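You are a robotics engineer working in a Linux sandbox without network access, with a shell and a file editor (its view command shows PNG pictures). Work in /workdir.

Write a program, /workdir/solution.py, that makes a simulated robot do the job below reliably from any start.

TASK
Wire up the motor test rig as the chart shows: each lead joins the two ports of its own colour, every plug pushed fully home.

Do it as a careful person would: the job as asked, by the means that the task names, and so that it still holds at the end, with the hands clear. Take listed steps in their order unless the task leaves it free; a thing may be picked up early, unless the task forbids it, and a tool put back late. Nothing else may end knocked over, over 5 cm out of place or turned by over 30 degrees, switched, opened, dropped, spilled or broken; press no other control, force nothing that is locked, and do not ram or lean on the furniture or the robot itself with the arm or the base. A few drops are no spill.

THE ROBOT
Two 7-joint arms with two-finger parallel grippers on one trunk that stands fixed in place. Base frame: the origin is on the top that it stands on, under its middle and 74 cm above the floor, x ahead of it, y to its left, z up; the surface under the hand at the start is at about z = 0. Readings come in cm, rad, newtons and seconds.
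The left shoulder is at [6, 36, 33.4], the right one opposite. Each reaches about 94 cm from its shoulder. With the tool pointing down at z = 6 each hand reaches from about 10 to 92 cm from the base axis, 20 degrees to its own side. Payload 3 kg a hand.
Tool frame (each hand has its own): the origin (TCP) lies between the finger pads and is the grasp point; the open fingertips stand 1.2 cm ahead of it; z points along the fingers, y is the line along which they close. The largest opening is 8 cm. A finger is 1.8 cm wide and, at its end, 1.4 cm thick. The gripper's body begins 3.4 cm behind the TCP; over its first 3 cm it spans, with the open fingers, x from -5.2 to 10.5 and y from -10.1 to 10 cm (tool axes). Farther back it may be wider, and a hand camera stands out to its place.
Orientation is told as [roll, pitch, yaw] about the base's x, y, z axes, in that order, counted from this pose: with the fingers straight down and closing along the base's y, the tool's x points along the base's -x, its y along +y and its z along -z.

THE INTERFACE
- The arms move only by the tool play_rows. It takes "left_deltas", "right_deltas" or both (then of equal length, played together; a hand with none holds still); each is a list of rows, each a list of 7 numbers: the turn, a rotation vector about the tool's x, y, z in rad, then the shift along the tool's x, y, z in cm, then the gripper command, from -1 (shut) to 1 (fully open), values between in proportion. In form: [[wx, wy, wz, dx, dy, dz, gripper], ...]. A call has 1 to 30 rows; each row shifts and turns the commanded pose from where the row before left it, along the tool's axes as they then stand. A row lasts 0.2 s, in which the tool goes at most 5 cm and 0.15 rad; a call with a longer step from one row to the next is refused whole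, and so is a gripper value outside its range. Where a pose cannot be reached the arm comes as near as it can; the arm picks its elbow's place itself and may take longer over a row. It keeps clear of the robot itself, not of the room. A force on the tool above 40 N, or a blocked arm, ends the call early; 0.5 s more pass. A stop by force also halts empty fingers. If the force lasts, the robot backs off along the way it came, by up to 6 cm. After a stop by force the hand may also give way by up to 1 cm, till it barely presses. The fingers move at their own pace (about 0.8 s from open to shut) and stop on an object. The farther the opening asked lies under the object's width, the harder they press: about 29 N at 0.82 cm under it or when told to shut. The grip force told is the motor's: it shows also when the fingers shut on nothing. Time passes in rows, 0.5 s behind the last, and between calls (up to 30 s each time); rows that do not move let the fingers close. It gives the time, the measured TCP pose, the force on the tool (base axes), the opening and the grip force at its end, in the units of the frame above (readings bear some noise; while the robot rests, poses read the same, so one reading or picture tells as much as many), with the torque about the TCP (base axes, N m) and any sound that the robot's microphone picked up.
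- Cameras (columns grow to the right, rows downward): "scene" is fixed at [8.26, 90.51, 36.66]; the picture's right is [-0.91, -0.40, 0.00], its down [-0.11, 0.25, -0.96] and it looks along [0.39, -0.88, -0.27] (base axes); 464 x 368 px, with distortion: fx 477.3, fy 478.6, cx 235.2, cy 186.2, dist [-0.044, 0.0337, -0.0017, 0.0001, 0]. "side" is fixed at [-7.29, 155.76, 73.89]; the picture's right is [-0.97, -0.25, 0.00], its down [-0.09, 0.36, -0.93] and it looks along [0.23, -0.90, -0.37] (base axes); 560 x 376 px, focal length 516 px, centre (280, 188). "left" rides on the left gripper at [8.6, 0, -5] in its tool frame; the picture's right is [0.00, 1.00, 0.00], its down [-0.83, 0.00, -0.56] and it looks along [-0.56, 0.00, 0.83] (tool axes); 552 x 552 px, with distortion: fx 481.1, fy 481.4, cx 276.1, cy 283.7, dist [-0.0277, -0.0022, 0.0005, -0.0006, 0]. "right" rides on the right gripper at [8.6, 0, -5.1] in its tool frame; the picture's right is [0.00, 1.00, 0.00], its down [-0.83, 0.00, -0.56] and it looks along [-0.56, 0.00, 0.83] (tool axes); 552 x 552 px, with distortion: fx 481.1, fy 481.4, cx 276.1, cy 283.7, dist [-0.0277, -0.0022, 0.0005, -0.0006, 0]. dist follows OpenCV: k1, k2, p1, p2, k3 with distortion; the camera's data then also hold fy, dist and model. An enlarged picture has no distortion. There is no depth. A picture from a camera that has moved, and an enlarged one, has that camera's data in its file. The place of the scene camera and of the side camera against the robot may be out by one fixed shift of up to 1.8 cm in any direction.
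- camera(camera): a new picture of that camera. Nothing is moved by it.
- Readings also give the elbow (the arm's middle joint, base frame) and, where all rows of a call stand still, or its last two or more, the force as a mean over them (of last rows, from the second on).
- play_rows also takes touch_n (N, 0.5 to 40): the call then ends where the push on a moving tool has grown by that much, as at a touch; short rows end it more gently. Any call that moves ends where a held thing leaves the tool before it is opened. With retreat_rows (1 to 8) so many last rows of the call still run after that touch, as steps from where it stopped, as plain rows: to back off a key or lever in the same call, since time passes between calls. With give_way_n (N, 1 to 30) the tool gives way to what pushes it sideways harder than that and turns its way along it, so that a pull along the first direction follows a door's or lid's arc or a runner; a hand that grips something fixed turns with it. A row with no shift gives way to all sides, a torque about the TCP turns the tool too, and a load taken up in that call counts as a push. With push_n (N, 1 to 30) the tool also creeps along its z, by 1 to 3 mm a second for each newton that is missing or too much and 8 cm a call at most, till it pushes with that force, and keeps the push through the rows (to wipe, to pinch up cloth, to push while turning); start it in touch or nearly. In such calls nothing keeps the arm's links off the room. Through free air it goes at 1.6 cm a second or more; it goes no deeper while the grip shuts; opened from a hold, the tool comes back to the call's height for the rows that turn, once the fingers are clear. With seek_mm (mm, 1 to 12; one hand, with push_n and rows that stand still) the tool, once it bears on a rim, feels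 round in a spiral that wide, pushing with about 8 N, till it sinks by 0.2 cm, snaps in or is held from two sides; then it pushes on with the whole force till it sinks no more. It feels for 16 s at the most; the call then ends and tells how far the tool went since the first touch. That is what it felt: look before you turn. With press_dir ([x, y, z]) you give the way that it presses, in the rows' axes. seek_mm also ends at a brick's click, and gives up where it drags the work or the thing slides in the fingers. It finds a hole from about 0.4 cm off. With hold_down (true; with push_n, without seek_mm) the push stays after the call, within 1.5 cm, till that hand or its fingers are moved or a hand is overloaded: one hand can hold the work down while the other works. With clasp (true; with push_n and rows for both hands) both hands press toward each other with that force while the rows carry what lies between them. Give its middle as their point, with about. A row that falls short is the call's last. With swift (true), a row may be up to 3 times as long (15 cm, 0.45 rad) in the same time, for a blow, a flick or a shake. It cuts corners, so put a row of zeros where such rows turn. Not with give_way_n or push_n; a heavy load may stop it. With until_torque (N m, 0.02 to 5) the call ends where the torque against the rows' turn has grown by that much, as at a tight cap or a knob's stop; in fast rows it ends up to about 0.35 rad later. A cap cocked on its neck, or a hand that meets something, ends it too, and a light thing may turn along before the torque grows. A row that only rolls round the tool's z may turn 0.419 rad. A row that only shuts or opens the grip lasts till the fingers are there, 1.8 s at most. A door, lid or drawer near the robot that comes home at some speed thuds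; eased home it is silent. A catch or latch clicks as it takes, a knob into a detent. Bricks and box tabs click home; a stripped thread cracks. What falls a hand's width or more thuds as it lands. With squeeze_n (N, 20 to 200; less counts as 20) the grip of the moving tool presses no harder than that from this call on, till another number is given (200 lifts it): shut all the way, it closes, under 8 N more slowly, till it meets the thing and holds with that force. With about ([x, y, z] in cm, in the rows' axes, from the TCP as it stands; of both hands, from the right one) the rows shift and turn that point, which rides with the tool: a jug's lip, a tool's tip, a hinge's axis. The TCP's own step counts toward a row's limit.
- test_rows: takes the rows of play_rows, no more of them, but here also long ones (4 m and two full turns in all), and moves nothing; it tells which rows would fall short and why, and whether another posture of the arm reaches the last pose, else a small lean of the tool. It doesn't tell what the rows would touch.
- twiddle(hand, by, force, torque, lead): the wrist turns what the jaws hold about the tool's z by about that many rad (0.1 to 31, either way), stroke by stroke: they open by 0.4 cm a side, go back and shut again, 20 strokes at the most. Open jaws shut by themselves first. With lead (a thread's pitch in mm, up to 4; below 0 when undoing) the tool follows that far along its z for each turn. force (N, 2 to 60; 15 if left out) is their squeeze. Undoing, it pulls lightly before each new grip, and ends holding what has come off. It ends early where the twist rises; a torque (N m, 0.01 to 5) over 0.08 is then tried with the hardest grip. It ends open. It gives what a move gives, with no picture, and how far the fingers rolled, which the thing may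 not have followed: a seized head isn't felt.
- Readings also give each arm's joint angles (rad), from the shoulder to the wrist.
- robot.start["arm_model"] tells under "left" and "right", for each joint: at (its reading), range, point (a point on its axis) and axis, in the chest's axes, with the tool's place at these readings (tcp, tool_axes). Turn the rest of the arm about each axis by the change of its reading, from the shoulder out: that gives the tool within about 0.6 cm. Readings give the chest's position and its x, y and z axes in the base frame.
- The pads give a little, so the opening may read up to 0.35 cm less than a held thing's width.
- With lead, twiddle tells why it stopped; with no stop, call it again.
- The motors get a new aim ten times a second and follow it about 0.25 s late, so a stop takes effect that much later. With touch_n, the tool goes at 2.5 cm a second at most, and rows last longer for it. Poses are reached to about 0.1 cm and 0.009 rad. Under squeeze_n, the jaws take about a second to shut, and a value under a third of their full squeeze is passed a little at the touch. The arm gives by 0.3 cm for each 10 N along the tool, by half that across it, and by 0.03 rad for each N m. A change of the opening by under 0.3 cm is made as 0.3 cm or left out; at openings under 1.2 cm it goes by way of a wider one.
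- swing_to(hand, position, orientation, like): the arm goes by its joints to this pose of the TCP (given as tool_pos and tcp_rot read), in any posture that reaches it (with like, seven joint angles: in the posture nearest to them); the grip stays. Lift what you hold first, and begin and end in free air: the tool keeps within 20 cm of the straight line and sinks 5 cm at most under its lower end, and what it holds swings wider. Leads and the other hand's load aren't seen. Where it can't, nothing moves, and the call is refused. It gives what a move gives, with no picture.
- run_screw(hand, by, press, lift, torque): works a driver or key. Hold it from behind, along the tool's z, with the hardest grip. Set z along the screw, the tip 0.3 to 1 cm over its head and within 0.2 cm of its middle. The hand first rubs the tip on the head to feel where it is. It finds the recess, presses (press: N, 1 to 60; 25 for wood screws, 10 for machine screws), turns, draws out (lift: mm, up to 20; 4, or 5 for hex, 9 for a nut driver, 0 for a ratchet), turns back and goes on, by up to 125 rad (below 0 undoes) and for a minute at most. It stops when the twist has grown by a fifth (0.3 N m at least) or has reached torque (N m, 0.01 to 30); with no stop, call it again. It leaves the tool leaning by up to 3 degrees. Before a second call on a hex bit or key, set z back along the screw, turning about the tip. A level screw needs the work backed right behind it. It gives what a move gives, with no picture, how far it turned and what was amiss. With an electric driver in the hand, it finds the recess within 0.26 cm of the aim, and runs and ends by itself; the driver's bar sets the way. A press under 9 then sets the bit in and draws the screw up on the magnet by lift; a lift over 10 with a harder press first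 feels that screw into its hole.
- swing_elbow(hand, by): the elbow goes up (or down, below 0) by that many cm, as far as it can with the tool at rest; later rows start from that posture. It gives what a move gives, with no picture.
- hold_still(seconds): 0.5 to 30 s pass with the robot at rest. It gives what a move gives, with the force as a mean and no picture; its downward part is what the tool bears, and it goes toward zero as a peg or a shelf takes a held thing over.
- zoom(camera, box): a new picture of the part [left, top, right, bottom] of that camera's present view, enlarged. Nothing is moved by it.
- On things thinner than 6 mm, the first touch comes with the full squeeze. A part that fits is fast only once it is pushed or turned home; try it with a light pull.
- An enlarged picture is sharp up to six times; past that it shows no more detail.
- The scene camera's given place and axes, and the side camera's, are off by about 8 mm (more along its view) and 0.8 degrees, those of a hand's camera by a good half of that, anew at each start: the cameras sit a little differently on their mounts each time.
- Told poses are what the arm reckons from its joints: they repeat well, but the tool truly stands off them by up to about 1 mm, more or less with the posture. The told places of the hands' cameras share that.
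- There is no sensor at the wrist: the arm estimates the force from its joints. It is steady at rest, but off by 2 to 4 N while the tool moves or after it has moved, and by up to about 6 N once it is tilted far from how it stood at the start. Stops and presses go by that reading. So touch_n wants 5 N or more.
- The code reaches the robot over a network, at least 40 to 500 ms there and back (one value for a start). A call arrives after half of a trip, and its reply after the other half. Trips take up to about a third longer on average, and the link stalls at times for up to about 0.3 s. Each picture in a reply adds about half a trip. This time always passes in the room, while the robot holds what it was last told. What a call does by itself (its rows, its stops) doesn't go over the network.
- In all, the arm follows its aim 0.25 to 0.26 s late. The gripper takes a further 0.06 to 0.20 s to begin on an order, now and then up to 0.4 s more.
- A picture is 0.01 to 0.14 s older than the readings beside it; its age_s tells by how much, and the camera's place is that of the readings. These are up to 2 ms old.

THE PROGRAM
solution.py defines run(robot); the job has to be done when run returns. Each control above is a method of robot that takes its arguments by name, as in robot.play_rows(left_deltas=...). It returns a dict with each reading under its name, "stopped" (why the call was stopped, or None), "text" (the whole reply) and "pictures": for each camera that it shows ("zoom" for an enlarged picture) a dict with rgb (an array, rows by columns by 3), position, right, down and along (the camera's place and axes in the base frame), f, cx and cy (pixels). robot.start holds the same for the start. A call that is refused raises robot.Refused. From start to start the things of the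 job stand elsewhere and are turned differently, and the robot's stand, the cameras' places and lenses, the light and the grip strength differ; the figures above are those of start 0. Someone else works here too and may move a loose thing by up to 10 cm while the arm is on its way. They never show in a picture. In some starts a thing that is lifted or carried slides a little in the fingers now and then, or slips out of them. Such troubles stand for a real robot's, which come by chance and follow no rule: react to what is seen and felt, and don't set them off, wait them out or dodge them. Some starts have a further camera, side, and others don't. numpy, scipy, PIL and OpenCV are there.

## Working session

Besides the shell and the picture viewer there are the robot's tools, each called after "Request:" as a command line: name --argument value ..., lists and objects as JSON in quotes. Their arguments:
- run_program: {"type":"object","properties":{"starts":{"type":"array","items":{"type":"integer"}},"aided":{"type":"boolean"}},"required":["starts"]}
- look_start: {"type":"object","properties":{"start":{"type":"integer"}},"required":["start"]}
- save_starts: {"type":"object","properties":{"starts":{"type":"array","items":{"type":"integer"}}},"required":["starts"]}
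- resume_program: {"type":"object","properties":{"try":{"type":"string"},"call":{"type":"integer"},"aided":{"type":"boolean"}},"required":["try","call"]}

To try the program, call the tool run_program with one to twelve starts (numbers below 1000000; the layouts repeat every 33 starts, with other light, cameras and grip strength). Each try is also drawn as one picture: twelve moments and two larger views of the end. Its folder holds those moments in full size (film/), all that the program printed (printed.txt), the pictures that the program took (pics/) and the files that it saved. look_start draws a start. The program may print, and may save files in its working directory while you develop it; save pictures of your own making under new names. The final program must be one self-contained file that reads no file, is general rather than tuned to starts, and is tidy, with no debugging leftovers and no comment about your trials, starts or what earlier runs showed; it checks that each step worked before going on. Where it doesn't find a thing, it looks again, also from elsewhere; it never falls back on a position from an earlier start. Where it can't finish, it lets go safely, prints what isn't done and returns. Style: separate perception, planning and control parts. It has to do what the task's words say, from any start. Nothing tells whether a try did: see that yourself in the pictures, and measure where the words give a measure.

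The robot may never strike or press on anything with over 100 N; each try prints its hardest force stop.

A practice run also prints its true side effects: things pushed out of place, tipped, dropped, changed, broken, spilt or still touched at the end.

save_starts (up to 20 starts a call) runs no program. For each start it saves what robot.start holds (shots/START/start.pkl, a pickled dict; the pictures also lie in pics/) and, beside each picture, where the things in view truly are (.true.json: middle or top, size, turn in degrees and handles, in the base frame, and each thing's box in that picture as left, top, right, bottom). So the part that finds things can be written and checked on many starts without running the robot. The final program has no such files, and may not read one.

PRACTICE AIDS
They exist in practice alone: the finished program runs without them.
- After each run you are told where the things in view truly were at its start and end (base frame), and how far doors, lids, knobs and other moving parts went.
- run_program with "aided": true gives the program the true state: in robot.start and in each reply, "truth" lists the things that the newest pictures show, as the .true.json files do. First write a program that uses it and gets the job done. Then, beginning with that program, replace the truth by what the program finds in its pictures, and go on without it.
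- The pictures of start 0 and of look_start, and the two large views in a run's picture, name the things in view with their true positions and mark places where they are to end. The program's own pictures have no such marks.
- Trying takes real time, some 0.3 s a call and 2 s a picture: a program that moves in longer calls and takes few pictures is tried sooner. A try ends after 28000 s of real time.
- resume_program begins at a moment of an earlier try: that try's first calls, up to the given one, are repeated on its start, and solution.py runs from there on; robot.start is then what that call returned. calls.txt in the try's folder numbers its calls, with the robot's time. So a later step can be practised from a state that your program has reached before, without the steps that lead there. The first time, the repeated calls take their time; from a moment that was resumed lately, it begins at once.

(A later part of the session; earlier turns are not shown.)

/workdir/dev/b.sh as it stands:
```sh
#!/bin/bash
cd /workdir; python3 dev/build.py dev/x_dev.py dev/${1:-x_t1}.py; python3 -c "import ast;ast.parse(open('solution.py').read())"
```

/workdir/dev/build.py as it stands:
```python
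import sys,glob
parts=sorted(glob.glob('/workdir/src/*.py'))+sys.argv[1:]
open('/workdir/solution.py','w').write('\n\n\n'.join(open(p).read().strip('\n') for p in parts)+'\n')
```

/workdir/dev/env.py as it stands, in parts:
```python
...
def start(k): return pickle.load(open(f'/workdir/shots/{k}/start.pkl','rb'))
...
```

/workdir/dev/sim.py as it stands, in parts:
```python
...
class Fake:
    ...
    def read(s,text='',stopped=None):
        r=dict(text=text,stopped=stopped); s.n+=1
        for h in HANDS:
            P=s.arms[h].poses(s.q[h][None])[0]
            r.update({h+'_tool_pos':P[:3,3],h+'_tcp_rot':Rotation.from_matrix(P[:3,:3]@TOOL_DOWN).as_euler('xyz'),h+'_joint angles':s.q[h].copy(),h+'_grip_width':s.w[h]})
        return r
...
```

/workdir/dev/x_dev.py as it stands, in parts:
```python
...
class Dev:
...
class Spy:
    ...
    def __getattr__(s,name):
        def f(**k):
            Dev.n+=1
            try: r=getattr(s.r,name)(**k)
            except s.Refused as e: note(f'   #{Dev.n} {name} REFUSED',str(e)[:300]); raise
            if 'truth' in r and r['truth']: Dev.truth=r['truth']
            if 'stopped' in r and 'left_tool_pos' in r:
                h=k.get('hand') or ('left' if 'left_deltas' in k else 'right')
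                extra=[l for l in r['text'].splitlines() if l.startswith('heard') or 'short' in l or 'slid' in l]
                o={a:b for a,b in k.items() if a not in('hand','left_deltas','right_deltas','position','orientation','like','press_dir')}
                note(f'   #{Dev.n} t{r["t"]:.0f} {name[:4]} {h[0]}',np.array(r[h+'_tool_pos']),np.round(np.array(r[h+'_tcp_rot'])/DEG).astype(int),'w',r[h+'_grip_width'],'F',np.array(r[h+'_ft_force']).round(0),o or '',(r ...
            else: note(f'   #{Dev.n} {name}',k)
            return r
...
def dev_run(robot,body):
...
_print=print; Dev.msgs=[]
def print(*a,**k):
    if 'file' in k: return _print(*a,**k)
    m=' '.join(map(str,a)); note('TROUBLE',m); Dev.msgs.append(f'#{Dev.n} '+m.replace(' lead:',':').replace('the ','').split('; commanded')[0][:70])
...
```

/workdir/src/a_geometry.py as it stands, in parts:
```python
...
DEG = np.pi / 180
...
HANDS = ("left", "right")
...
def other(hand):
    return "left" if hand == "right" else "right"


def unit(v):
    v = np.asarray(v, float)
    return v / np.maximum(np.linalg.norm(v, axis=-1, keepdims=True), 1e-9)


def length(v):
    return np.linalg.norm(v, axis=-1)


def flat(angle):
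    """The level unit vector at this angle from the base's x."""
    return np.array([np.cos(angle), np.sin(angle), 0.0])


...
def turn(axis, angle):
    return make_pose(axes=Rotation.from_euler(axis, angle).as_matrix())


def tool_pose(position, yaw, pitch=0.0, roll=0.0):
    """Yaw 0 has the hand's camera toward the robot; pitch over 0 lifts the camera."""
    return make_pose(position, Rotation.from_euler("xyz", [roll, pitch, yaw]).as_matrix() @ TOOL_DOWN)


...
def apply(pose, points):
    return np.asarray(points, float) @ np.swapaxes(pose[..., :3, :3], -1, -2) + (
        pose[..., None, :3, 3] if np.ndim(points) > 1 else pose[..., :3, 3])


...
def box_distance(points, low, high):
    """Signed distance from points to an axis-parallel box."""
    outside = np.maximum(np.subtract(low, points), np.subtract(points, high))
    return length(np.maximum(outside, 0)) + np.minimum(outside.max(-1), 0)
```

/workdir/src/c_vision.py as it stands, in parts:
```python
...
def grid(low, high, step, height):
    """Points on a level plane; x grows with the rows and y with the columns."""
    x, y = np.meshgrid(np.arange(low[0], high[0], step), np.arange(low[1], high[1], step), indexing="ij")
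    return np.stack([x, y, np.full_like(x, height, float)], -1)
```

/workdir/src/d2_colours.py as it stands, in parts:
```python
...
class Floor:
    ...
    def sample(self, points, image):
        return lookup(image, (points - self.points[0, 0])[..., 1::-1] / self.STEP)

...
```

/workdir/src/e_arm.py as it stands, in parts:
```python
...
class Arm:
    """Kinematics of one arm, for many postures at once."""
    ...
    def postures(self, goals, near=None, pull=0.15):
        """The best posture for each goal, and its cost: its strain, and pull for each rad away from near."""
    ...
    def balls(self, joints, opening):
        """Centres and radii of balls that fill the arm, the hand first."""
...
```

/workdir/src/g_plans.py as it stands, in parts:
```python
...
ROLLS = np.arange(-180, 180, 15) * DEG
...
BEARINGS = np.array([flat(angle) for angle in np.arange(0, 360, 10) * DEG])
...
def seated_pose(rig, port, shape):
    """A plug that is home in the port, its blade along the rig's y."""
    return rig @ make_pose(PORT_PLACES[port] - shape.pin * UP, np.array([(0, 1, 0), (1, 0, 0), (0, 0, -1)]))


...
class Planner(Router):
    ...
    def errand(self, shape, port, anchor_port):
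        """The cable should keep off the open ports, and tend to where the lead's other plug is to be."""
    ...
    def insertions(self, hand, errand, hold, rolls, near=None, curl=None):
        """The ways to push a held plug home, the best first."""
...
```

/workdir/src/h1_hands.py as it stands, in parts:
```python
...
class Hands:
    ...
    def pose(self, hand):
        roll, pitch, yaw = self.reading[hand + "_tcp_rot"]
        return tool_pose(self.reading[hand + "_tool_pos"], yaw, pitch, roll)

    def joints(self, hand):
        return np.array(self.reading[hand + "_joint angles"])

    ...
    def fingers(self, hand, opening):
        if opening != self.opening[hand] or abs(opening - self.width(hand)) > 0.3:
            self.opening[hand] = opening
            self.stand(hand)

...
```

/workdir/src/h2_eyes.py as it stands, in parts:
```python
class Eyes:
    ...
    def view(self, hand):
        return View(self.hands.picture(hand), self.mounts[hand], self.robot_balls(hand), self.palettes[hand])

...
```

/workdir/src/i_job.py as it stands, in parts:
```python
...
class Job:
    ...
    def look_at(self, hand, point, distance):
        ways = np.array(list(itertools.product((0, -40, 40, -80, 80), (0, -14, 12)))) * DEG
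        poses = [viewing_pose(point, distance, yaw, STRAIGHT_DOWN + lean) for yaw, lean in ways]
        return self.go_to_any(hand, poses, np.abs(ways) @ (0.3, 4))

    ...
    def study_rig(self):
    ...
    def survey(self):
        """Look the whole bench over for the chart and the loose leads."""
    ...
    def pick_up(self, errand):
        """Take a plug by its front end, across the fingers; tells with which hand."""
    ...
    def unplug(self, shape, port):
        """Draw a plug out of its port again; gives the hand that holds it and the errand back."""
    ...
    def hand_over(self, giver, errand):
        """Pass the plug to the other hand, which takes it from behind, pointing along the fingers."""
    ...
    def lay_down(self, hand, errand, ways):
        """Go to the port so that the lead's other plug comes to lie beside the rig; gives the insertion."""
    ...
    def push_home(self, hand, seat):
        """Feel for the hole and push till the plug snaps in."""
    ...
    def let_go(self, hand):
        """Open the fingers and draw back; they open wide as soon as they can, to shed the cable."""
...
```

View /workdir/dev/a.png

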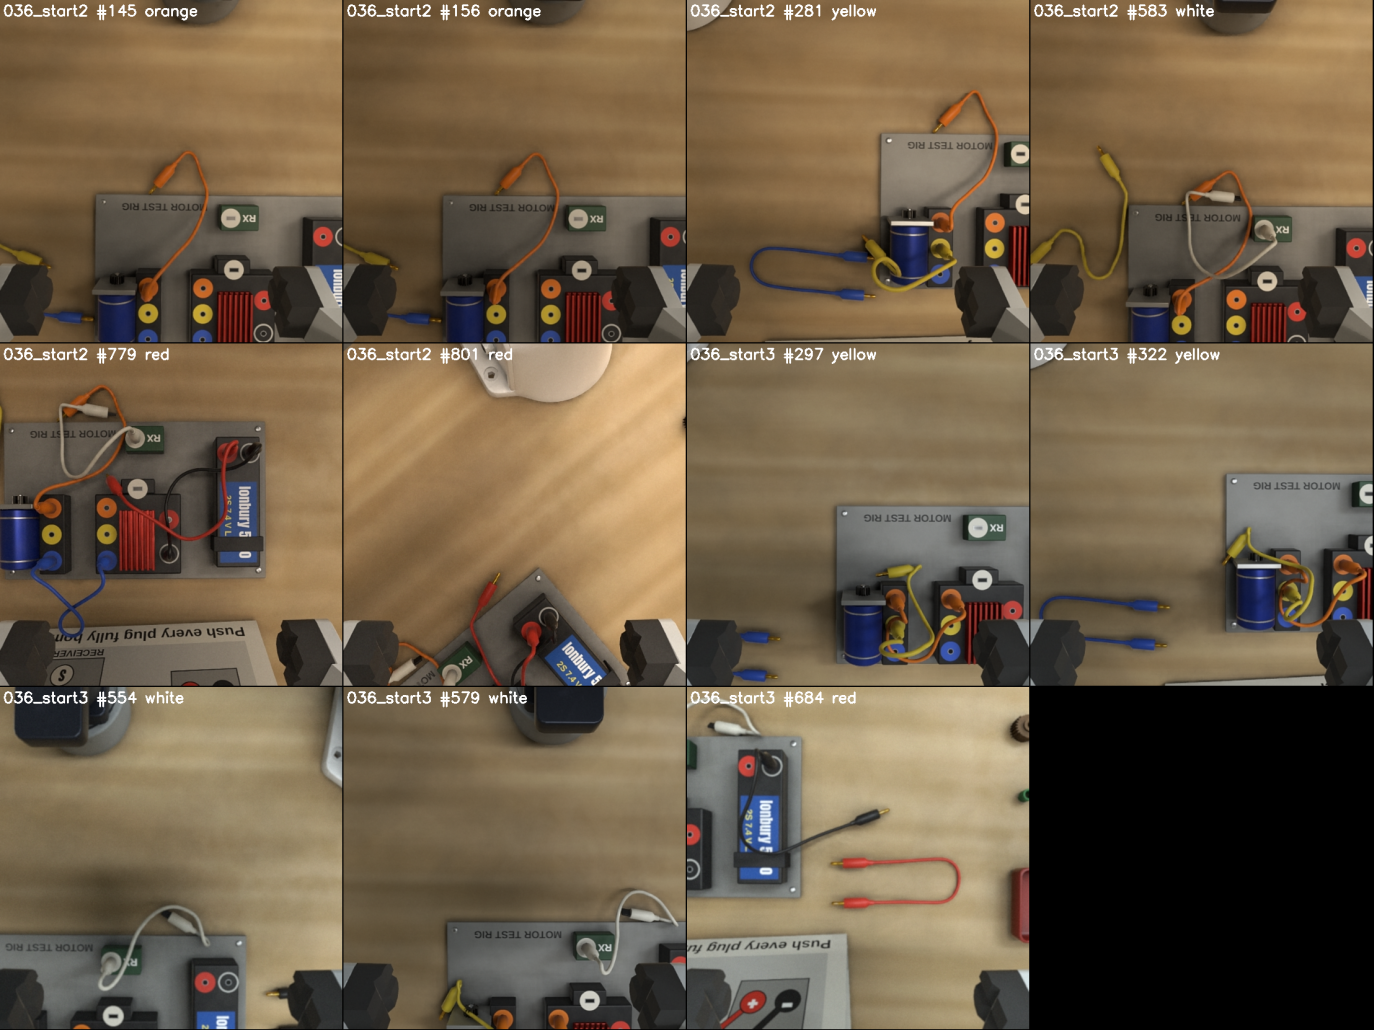

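```bash
cd /workdir && cat > dev/x_e4.py <<'EOF'
def body(job):
    job.study_rig(); job.survey(); k=int(abs(job.hands.robot.start['left_tool_pos'][0])*100)%2
    colour,port,bear=[('black',11,170),('orange',2,190)][k]; out=flat(bear*DEG); ims=[]
    e=job.errand(colour); shape=e.shape
    giver=job.pick_up(e); job.hand_over(giver,e); hand=other(giver); res=[]
    for rel in (0,180,90,135,45,225,180,0,270,315):
      try:
        load=job.loads[hand]; job.room.rig=job.rigs[hand]
        ways=job.planner.insertions(hand,e,load.hold,ROLLS,job.hands.joints(hand))
        ang=lambda v:np.arctan2(v[1],v[0])/DEG
        off=lambda w:(ang(w.pose[:3,:3]@load.curl)-bear-rel+180)%360-180
        way=None
        for w in sorted(ways,key=lambda w:abs(off(w)))[:6]:
            e2=e._replace(layings=np.where(BEARINGS@out>.999,0,np.inf))
            way=job.lay_down(hand,e2,[w])
            if way: break
        job.push_home(hand,seated_pose(job.room.rig,port,shape)@turn('z',way.roll))
        cb=way.pose[:3,:3]@load.curl
        job.room.seated[port]=unit(cb*(1,1,0)); del job.loads[hand]; job.let_go(hand)
        job.look_at(hand,job.room.port(port)*(1,1,0)+7*out,34); job.hands.fingers(hand,8); Dev.truth=None
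        v=job.eyes.view(hand); P=job.room.port(port)
        G=P*(1,1,0)+apply(turn('z',bear*DEG),grid((-8,-14),(20,14),.085,0.5)); im=np.ascontiguousarray(v.sample(G)[::-1,::-1])
        T=[t for t in Dev.truth if t['name']==colour+' plug' and length((t['centre']-P)[:2])>1]
        s=f'rel{rel+off(way):.0f} x{(ang(way.pose[:3,0])-bear+180)%360-180:.0f}'
        if T: d=T[0]['centre']-P; s+=f" r{length(d[:2]):.0f} b{(ang(d)-bear+180)%360-180:.0f} z{T[0]['centre'][2]} t{T[0]['tilt']}"
        cv2.putText(im,s,(3,16),0,.5,(255,255,255),1); ims.append(im); res.append(s)
        cv2.imwrite('exp.png',np.vstack([np.hstack((ims+[0*im]*10)[i:i+5]) for i in (0,5)])[:,:,::-1])
        hand,_=job.unplug(shape,port)
      except Exception as x: res.append('X '+str(x)[:50]); traceback.print_exc(file=Dev.F); break
    _print(colour,' | '.join(res))
def run(robot): dev_run(robot,body)
EOF
dev/b.sh x_e4; python3 - <<'EOF'
import pickle
print([(k,int(abs(pickle.load(open(f'/workdir/shots/{k}/start.pkl','rb'))['left_tool_pos'][0])*100)%2) for k in range(9)])
EOF
```

```text
[(0, 1), (1, 1), (2, 0), (3, 1), (4, 0), (5, 0), (6, 1), (7, 0), (8, 0)]
```

Request:
run_program --starts '[0,2]' --aided true

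```text
start 0: the program ran to its end; ended at 473 s after 258 calls; force stops 0; side effects: orange lead a is still touched; picture: runs/042_start0/film.png
truly, at the start (base frame, cm): red lead middle [49.9, 33.1, 0.3]; red plug middle [45.2, 26.7, 0.6], turned 162.0 degrees; red plug middle [49.3, 25.2, 0.6], turned 162.0 degrees; black lead middle [37.0, 29.1, 0.3]; black plug middle [32.7, 22.3, 0.6], turned 165.0 degrees; black plug middle [37.0, 21.1, 0.6], turned 166.0 degrees; blue lead middle [42.1, -22.8, 0.3]; yellow lead middle [35.1, -25.2, 0.3]; yellow plug middle [30.8, -18.5, 0.6], turned -162.0 degrees; yellow plug middle [35.0, -17.2, 0.6], turned -162.0 degrees; orange lead middle [27.0, -19.9, 0.3]; orange plug middle [20.6, -15.2, 0.6], turned -140.0 degrees; orange plug middle [24.0, -12.4, 0.6], turned -140.0 degrees; white lead middle [23.7, 34.5, 0.3]; white plug middle [21.5, 27.1, 0.6], turned -129.0 degrees; white plug middle [25.9, 27.1, 0.6], turned -163.0 degrees
truly, at the end (base frame, cm): red lead middle [49.9, 33.1, 0.3]; red plug middle [45.2, 26.7, 0.6], turned 162.0 degrees; red plug middle [49.3, 25.2, 0.6], turned 162.0 degrees; black lead middle [37.0, 29.1, 0.3]; black plug middle [32.7, 22.3, 0.6], turned 165.0 degrees; black plug middle [37.0, 21.1, 0.6], turned 166.0 degrees; blue lead middle [42.1, -22.8, 0.3]; blue plug middle [39.4, -15.3, 0.6], turned -174.0 degrees; blue plug middle [43.7, -15.0, 0.6], turned -174.0 degrees; yellow lead middle [35.1, -25.2, 0.3]; yellow plug middle [30.8, -18.5, 0.6], turned -162.0 degrees; yellow plug middle [35.0, -17.2, 0.6], turned -162.0 degrees; orange lead middle [27.5, -5.1, 19.0]; orange plug middle [25.3, -7.2, 23.3], turned -90.0 degrees; orange plug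 middle [26.2, -4.0, 6.4], turned 84.0 degrees; white lead middle [23.7, 34.5, 0.3]
[ WARN:0@70.412] global loadsave.cpp:1063 imwrite_ Unsupported depth image for selected encoder is fallbacked to CV_8U.
orange rel-18 x80 r11 b-33 z1.1 t74 | rel342 x-100 r11 b-28 z1.0 t73 | rel-18 x-100 r11 b-26 z1.0 t72 | rel-18 x-100 r11 b-25 z1.0 t72 | rel-18 x-100 r11 b-21 z0.9 t72 | rel342 x-100 r11 b-21 z0.9 t72 | rel342 x-100 r11 b-22 z0.9 t72 | rel-18 x-100 r11 b-21 z0.9 t72 | rel342 x-100 r11 b-24 z1.0 t83 | rel342 x-100 r11 b-18 z0.9 t82

start 2: the program ran to its end; ended at 124 s after 80 calls; force stops 0; side effects: black lead b is still touched; picture: runs/042_start2/film.png
truly, at the start (base frame, cm): red lead middle [49.3, 29.7, 0.3]; red plug middle [44.3, 23.5, 0.6], turned 159.0 degrees; red plug middle [48.4, 21.8, 0.6], turned 159.0 degrees; black lead middle [32.0, 28.4, 0.3]; black plug middle [32.6, 20.4, 0.6], turned -158.0 degrees; black plug middle [36.7, 21.9, 0.6], turned -158.0 degrees; blue lead middle [40.9, -22.2, 0.3]; blue plug middle [43.7, -14.7, 0.6], turned 177.0 degrees; yellow lead middle [31.9, -27.1, 0.3]; yellow plug middle [32.7, -19.2, 0.6], turned 160.0 degrees; yellow plug middle [36.8, -20.8, 0.6], turned 160.0 degrees; orange lead middle [8.2, -18.5, 0.3]; orange plug middle [11.0, -11.1, 0.6], turned 145.0 degrees; orange plug middle [14.5, -13.7, 0.6], turned 145.0 degrees; white lead middle [24.3, 33.9, 0.3]; white plug middle [20.3, 27.3, 0.6], turned -144.0 degrees
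truly, at the end (base frame, cm): red lead middle [49.3, 29.7, 0.3]; red plug middle [44.3, 23.5, 0.6], turned 159.0 degrees; red plug middle [48.4, 21.8, 0.6], turned 159.0 degrees; black lead middle [12.3, 23.8, 18.1]; black plug middle [10.4, 23.9, 5.5], turned -54.0 degrees; black plug middle [12.5, 20.0, 21.9], turned 144.0 degrees; blue lead middle [40.9, -22.2, 0.3]; blue plug middle [43.7, -14.7, 0.6], turned 177.0 degrees; yellow lead middle [31.9, -27.1, 0.3]; yellow plug middle [32.7, -19.2, 0.6], turned 160.0 degrees; yellow plug middle [36.8, -20.8, 0.6], turned 160.0 degrees; orange lead middle [8.2, -18.5, 0.3]; orange plug middle [11.0, -11.1, 0.6], turned 145.0 degrees; orange plug middle [14.5, -13.7, 0.6], turned 145.0 degrees; white lead middle [24.3, 33.9, 0.3]; white plug middle [20.3, 27.3, 0.6], turned -144.0 degrees
black X the right arm would not swing (it found no way the
```

```bash
cd /workdir && python3 -c "
import cv2,numpy as np,glob
L=[cv2.imread(p) for p in sorted(glob.glob('runs/042_*/exp.png'))]; a=np.vstack(L); cv2.imwrite('dev/a.png',cv2.resize(a,None,fx=.82,fy=.82,interpolation=cv2.INTER_AREA))"
```

```text
(no output)
```

View /workdir/dev/a.png

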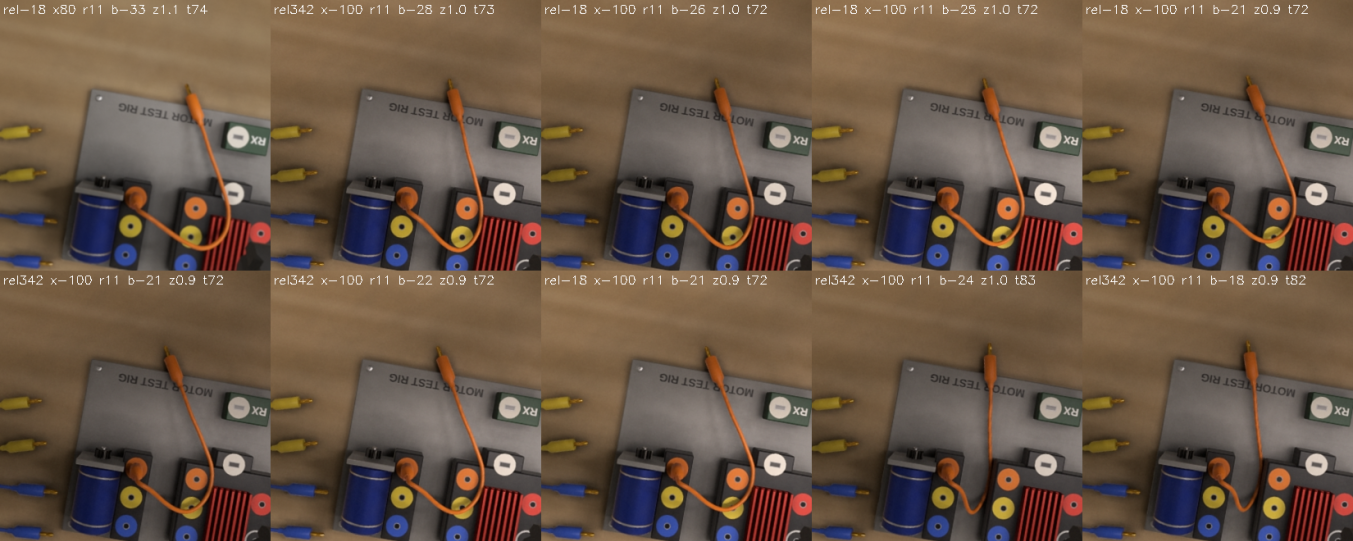

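```bash
cd /workdir && grep -B8 -m1 Traceback runs/042_start2/log.txt | cut -c1-120; grep -B12 'would not swing' runs/036_start3/log.txt | grep ' swin ' | cut -c1-100 | tail -8; cat > dev/t24.py <<'EOF'
exec(open('/workdir/dev/env.py').read())
S=start(0); A={h:Arm(S,h) for h in HANDS}
def parts(p):
    x,y,z=np.moveaxis(p,-1,0); m=np.stack([x,np.abs(y),z],-1)
    return dict(foot=box_distance(p,(-20,-2,0),(2,2,12))-4.5,col=box_distance(p,(-30,0,0),(-3,0,100))-4.5,flange=box_distance(m,(-5,36,0),(6,36,8))-9,base=box_distance(m,(6,36,0),(6,36,30))-8.5,sh=length(m-(6,36,33))-12)
for h,p,r in [('right',(19.7,18.13,7.47),(1,1,-155)),('right',(17.4,19,6.45),(0,0,-152)),('left',(21.38,19.98,6.25),(-1,-3,-49)),('left',(20.1,21.3,6.15),(0,0,-51)),('left',(19.88,-9,11.5),(-3,2,152)),('left',(15.3,-11,9),(0,0,143))]:
    T=tool_pose(p,r[2]*DEG,r[1]*DEG,r[0]*DEG); q,c=A[h].postures(T[None]); C,R=A[h].balls(q,3.5)
    print(h,p,c,{k:(round(float((v-R)[0,:-1].min()),1),int((v-R)[0,:-1].argmin())) for k,v in parts(C).items()})
print(len(R))
EOF
python3 dev/t24.py
```

```text
> lay_down right black>11 . cpu 15
   #74 t121 swin r [22.9  22.46 25.39] [-13  19 134] w 1.04 F [ 1.  0. -1.]   
   #75 swing_to REFUSED it found no way there; nothing moved
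   #76 t122 swin r [14.46 20.47 23.49] [  2   1 108] w 1.04 F [0. 2. 2.]   
   #77 swing_to REFUSED it found no way there; nothing moved
   #78 swing_to REFUSED it found no way there; nothing moved
   #79 t124 swin r [12.74 20.08 23.32] [  6  -1 100] w 1.04 F [-1.  2.  1.]   
   #80 swing_to REFUSED it found no way there; nothing moved
Traceback (most recent call last):
right (19.7, 18.13, 7.47) [0.] {'foot': (10.0, 57), 'col': (4.1, 59), 'flange': (3.7, 12), 'base': (3.4, 41), 'sh': (4.6, 55)}
right (17.4, 19, 6.45) [0.] {'foot': (9.0, 57), 'col': (2.9, 59), 'flange': (1.5, 12), 'base': (1.6, 41), 'sh': (3.2, 55)}
left (21.38, 19.98, 6.25) [0.49] {'foot': (11.3, 57), 'col': (10.0, 57), 'flange': (2.6, 49), 'base': (2.7, 49), 'sh': (3.8, 55)}
left (20.1, 21.3, 6.15) [0.58] {'foot': (10.9, 57), 'col': (9.5, 57), 'flange': (1.3, 49), 'base': (1.1, 49), 'sh': (3.1, 55)}
left (19.88, -9, 11.5) [0.] {'foot': (10.2, 47), 'col': (10.1, 61), 'flange': (12.2, 33), 'base': (11.1, 44), 'sh': (9.8, 52)}
left (15.3, -11, 9) [0.] {'foot': (6.8, 47), 'col': (6.5, 61), 'flange': (8.3, 33), 'base': (7.8, 44), 'sh': (8.3, 52)}
65
```

```bash
cd /workdir && wc -l src/*.py && cat src/a_geometry.py src/b_things.py src/c_vision.py
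```

```text
  101 src/a_geometry.py
   55 src/b_things.py
   77 src/c_vision.py
  108 src/d1_rig.py
  114 src/d2_colours.py
  208 src/d3_plugs.py
  128 src/e_arm.py
  195 src/f_room.py
  410 src/g_plans.py
   84 src/h1_hands.py
   28 src/h2_eyes.py
  398 src/i_job.py
 1906 total
import itertools
from collections import namedtuple

import cv2
import numpy as np
from scipy.optimize import least_squares
from scipy.spatial.transform import Rotation

# =============================================================================
# Geometry (cm, rad; a pose is a 4 x 4 matrix, and most helpers take stacks)
# =============================================================================

DEG = np.pi / 180
UP = np.array([0.0, 0.0, 1.0])
TOOL_DOWN = np.diag([-1.0, 1.0, -1.0])
HANDS = ("left", "right")


class Trouble(Exception):
    """A step did not work out; the job decides how to go on."""


class NoGrasp(Trouble):
    """A lead lies so that no plug of it can be taken."""


def other(hand):
    return "left" if hand == "right" else "right"


def unit(v):
    v = np.asarray(v, float)
    return v / np.maximum(np.linalg.norm(v, axis=-1, keepdims=True), 1e-9)


def length(v):
    return np.linalg.norm(v, axis=-1)


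def flat(angle):
    """The level unit vector at this angle from the base's x."""
    return np.array([np.cos(angle), np.sin(angle), 0.0])


def make_pose(position=(0, 0, 0), axes=np.eye(3)):
    pose = np.eye(4)
    pose[:3, :3], pose[:3, 3] = axes, position
    return pose


def turn(axis, angle):
    return make_pose(axes=Rotation.from_euler(axis, angle).as_matrix())


def tool_pose(position, yaw, pitch=0.0, roll=0.0):
    """Yaw 0 has the hand's camera toward the robot; pitch over 0 lifts the camera."""
    return make_pose(position, Rotation.from_euler("xyz", [roll, pitch, yaw]).as_matrix() @ TOOL_DOWN)


def shifted(pose, by):
    pose = np.array(pose)
    pose[..., :3, 3] += by
    return pose


def tilted(pose, spin):
    """The pose turned where it stands, by a rotation vector in the base frame."""
    return make_pose(pose[:3, 3], Rotation.from_rotvec(spin).as_matrix() @ pose[:3, :3])


def backed(pose, by):
    """The pose drawn back along its own z."""
    return shifted(pose, -by * pose[..., :3, 2])


def apply(pose, points):
    return np.asarray(points, float) @ np.swapaxes(pose[..., :3, :3], -1, -2) + (
        pose[..., None, :3, 3] if np.ndim(points) > 1 else pose[..., :3, 3])


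def inverse(pose):
    return np.linalg.inv(pose)


def angle_between(a, b):
    return np.arccos(np.clip(((a[..., :3, :3] * b[..., :3, :3]).sum((-1, -2)) - 1) / 2, -1, 1))


def straight(a, b, step, turn_step=0.1):
    """Poses from a (left out) to b, on a line and about one axis."""
    spin = Rotation.from_matrix(b[:3, :3] @ a[:3, :3].T).as_rotvec()
    shift = b[:3, 3] - a[:3, 3]
    count = int(np.ceil(max(length(shift) / step, length(spin) / turn_step, 1e-3)))
    return np.array([make_pose(a[:3, 3] + s * shift, Rotation.from_rotvec(s * spin).as_matrix() @ a[:3, :3])
                     for s in np.arange(1, count + 1) / count])


def box_distance(points, low, high):
    """Signed distance from points to an axis-parallel box."""
    outside = np.maximum(np.subtract(low, points), np.subtract(points, high))
    return length(np.maximum(outside, 0)) + np.minimum(outside.max(-1), 0)
# =============================================================================
# The things of the job
# =============================================================================

CABLE_LENGTH = 22.0
DISC_RADIUS = 1.07
BLADE_WIDTH, BLADE_THICKNESS = 0.8, 0.25
COLOURS = ("orange", "yellow", "blue", "white", "black", "red")

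# The ports' usual colours and their places on the rig, whose origin lies on the table.
PORTS = [("blue", (2.82, -5.94, 2.65)), ("yellow", (0, -5.94, 2.65)), ("orange", (-2.82, -5.94, 2.65)),
         ("blue", (2.82, 0, 2.65)), ("yellow", (0, 0, 2.65)), ("orange", (-2.82, 0, 2.65)),
         ("black", (2.11, 6.65, 2.65)), ("red", (-1.52, 6.65, 2.65)), ("white", (-4.84, 3.33, 2.65)),
         ("white", (-10.37, 3.02, 2.15)), ("red", (-8.57, 12.88, 2.96)), ("black", (-8.57, 15.29, 2.96))]
PORT_PLACES = np.array([place for _, place in PORTS])

# Low and high corners of the rig's parts.
RIG_PLATE = ((-12.7, -12.2, 0), (5.2, 17.8, 0.5))
RIG_PARTS = [((-4.2, -7.2, 0), (4.2, -4.7, 2.65)),      # motor terminals
             ((-3.0, -11.4, 0), (4.1, -7.2, 4.1)),      # motor
             ((-4.4, -11.9, 0), (-2.7, -7.2, 4.5)),     # motor mount
             ((-4.3, -1.2, 0), (4.2, 7.9, 2.65)),       # controller
             ((-5.9, 1.5, 0), (-4.2, 5.1, 2.65)),       # its signal socket
             ((-2.4, 1.5, 0), (3.8, 5.2, 3.25)),        # its heat sink
             ((-11.6, 1.8, 0), (-8.9, 6.1, 2.15)),      # receiver
             ((-10.4, 11.6, 0), (3.9, 16.7, 3.1))]      # battery

CHART_WIDTH, CHART_HEIGHT, CHART_DEPTH, CHART_LEAN = 42.0, 26.5, 19.5, 25 * DEG


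class PlugShape:
    """A plug's measures back from its tip. Its frame lies at the tip, with z along the pin
    and x along the wide side of a flat blade."""

    def __init__(self, colour):
        self.colour, self.keyed = colour, colour == "white"
        self.pin_colour = "black" if self.keyed else "brass"
        self.pin, self.radius = (0.92, 0.6) if self.keyed else (1.38, 0.55)
        self.pin_radius = 0.125 if self.keyed else 0.2
        self.shoulder = self.pin + 2.47
        self.middle = (self.pin + self.shoulder) / 2
        self.neck = self.shoulder + 0.43
        self.end = self.neck + 0.43

    @staticmethod
    def points(poses, *behind):
        return apply(poses, [(0, 0, -s) for s in behind])

    def centre(self, poses):
        return apply(poses, (0, 0, -self.middle))

    def nudge(self, values):
        """A shift along the plug's x, y and z with a turn about x and y through the body's middle."""
        middle = make_pose((0, 0, -self.middle))
        return middle @ make_pose(values[:3], Rotation.from_rotvec([*values[3:], 0]).as_matrix()) @ inverse(middle)
# =============================================================================
# Perception
# =============================================================================

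class View:
    """A picture with its camera. mount corrects the told place of a hand's camera, and
    balls (centres, radii) are parts of the robot that may be in the way."""

    def __init__(self, picture, mount=np.eye(4), balls=((), ()), palette=None):
        axes = np.column_stack([picture["right"], picture["down"], picture["along"]])
        self.told = make_pose(picture["position"], Rotation.from_matrix(axes).as_matrix())
        self.pose = self.told @ mount
        self.image = np.ascontiguousarray(picture["rgb"], np.float32)
        self.focal = np.array([picture["f"], picture.get("fy", picture["f"])])
        self.centre = np.array([picture["cx"], picture["cy"]])
        self.dist = picture.get("dist", (0, 0, 0, 0, 0))
        self.depth = self.ball_depths(self.local(np.reshape(balls[0], (-1, 3))), np.array(balls[1]))
        self.depth[:2] = self.depth[-2:] = self.depth[:, :2] = self.depth[:, -2:] = 0
        self.shares = palette.shares(self.image) if palette else {}

    @property
    def place(self):
        return self.pose[:3, 3]

    def local(self, points):
        return (np.asarray(points, float) - self.place) @ self.pose[:3, :3]

    def ball_depths(self, centres, radii):
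        """For each pixel, the depth of the nearest ball that covers it."""
        size = self.image.shape[1::-1]
        pixels = np.stack(np.meshgrid(*(np.arange(1.5, n, 4) for n in size)), -1)
        rays = unit(np.dstack([(pixels - self.centre) / self.focal, np.ones(pixels.shape[:2])]))
        along = rays @ centres.T
        covered = (along > 0) & (along ** 2 > (centres ** 2).sum(1) - radii ** 2)
        depths = np.min(np.where(covered, centres[:, 2], 1e3), -1, initial=1e3)
        return cv2.resize(np.float32(depths), size, interpolation=cv2.INTER_NEAREST)

    def scale(self, point):
        """Pixels to the cm at the point."""
        return self.focal[0] / max(self.local(point)[2], 1)

    def project(self, points):
        local = self.local(points)
        depth = np.maximum(local[..., 2], 1e-3)
        x, y = local[..., 0] / depth, local[..., 1] / depth
        k1, k2, p1, p2, k3 = self.dist
        r2 = np.minimum(x * x + y * y, 1.5)
        radial = 1 + r2 * (k1 + r2 * (k2 + r2 * k3))
        bent = np.stack([x * radial + 2 * p1 * x * y + p2 * (r2 + 2 * x * x),
                         y * radial + 2 * p2 * x * y + p1 * (r2 + 2 * y * y)], -1)
        return np.clip(bent * self.focal + self.centre, -1e4, 1e4)

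    def shows(self, points):
        """Whether the points lie in the picture, and not behind the robot."""
        depth = self.local(points)[..., 2]
        return (depth > 1) & (depth < self.sample(points, self.depth))

    def sample(self, points, image=None):
        """The picture's (or another image's) values where the points appear."""
        return lookup(self.image if image is None else image, self.project(points))


def lookup(image, pixels):
    places = np.asarray(pixels, np.float32).reshape(-1, 2)
    padded = np.resize(places, (len(places) // 512 + 1, 512, 2))
    values = cv2.remap(image, padded, None, cv2.INTER_LINEAR, borderMode=cv2.BORDER_REPLICATE)
    return values.reshape(-1, *image.shape[2:])[:len(places)].reshape(np.shape(pixels)[:-1] + image.shape[2:])


def ring(radius, count=40):
    return radius * np.array([flat(angle) for angle in np.arange(count) * 2 * np.pi / count])


def grid(low, high, step, height):
    """Points on a level plane; x grows with the rows and y with the columns."""
    x, y = np.meshgrid(np.arange(low[0], high[0], step), np.arange(low[1], high[1], step), indexing="ij")
    return np.stack([x, y, np.full_like(x, height, float)], -1)
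```

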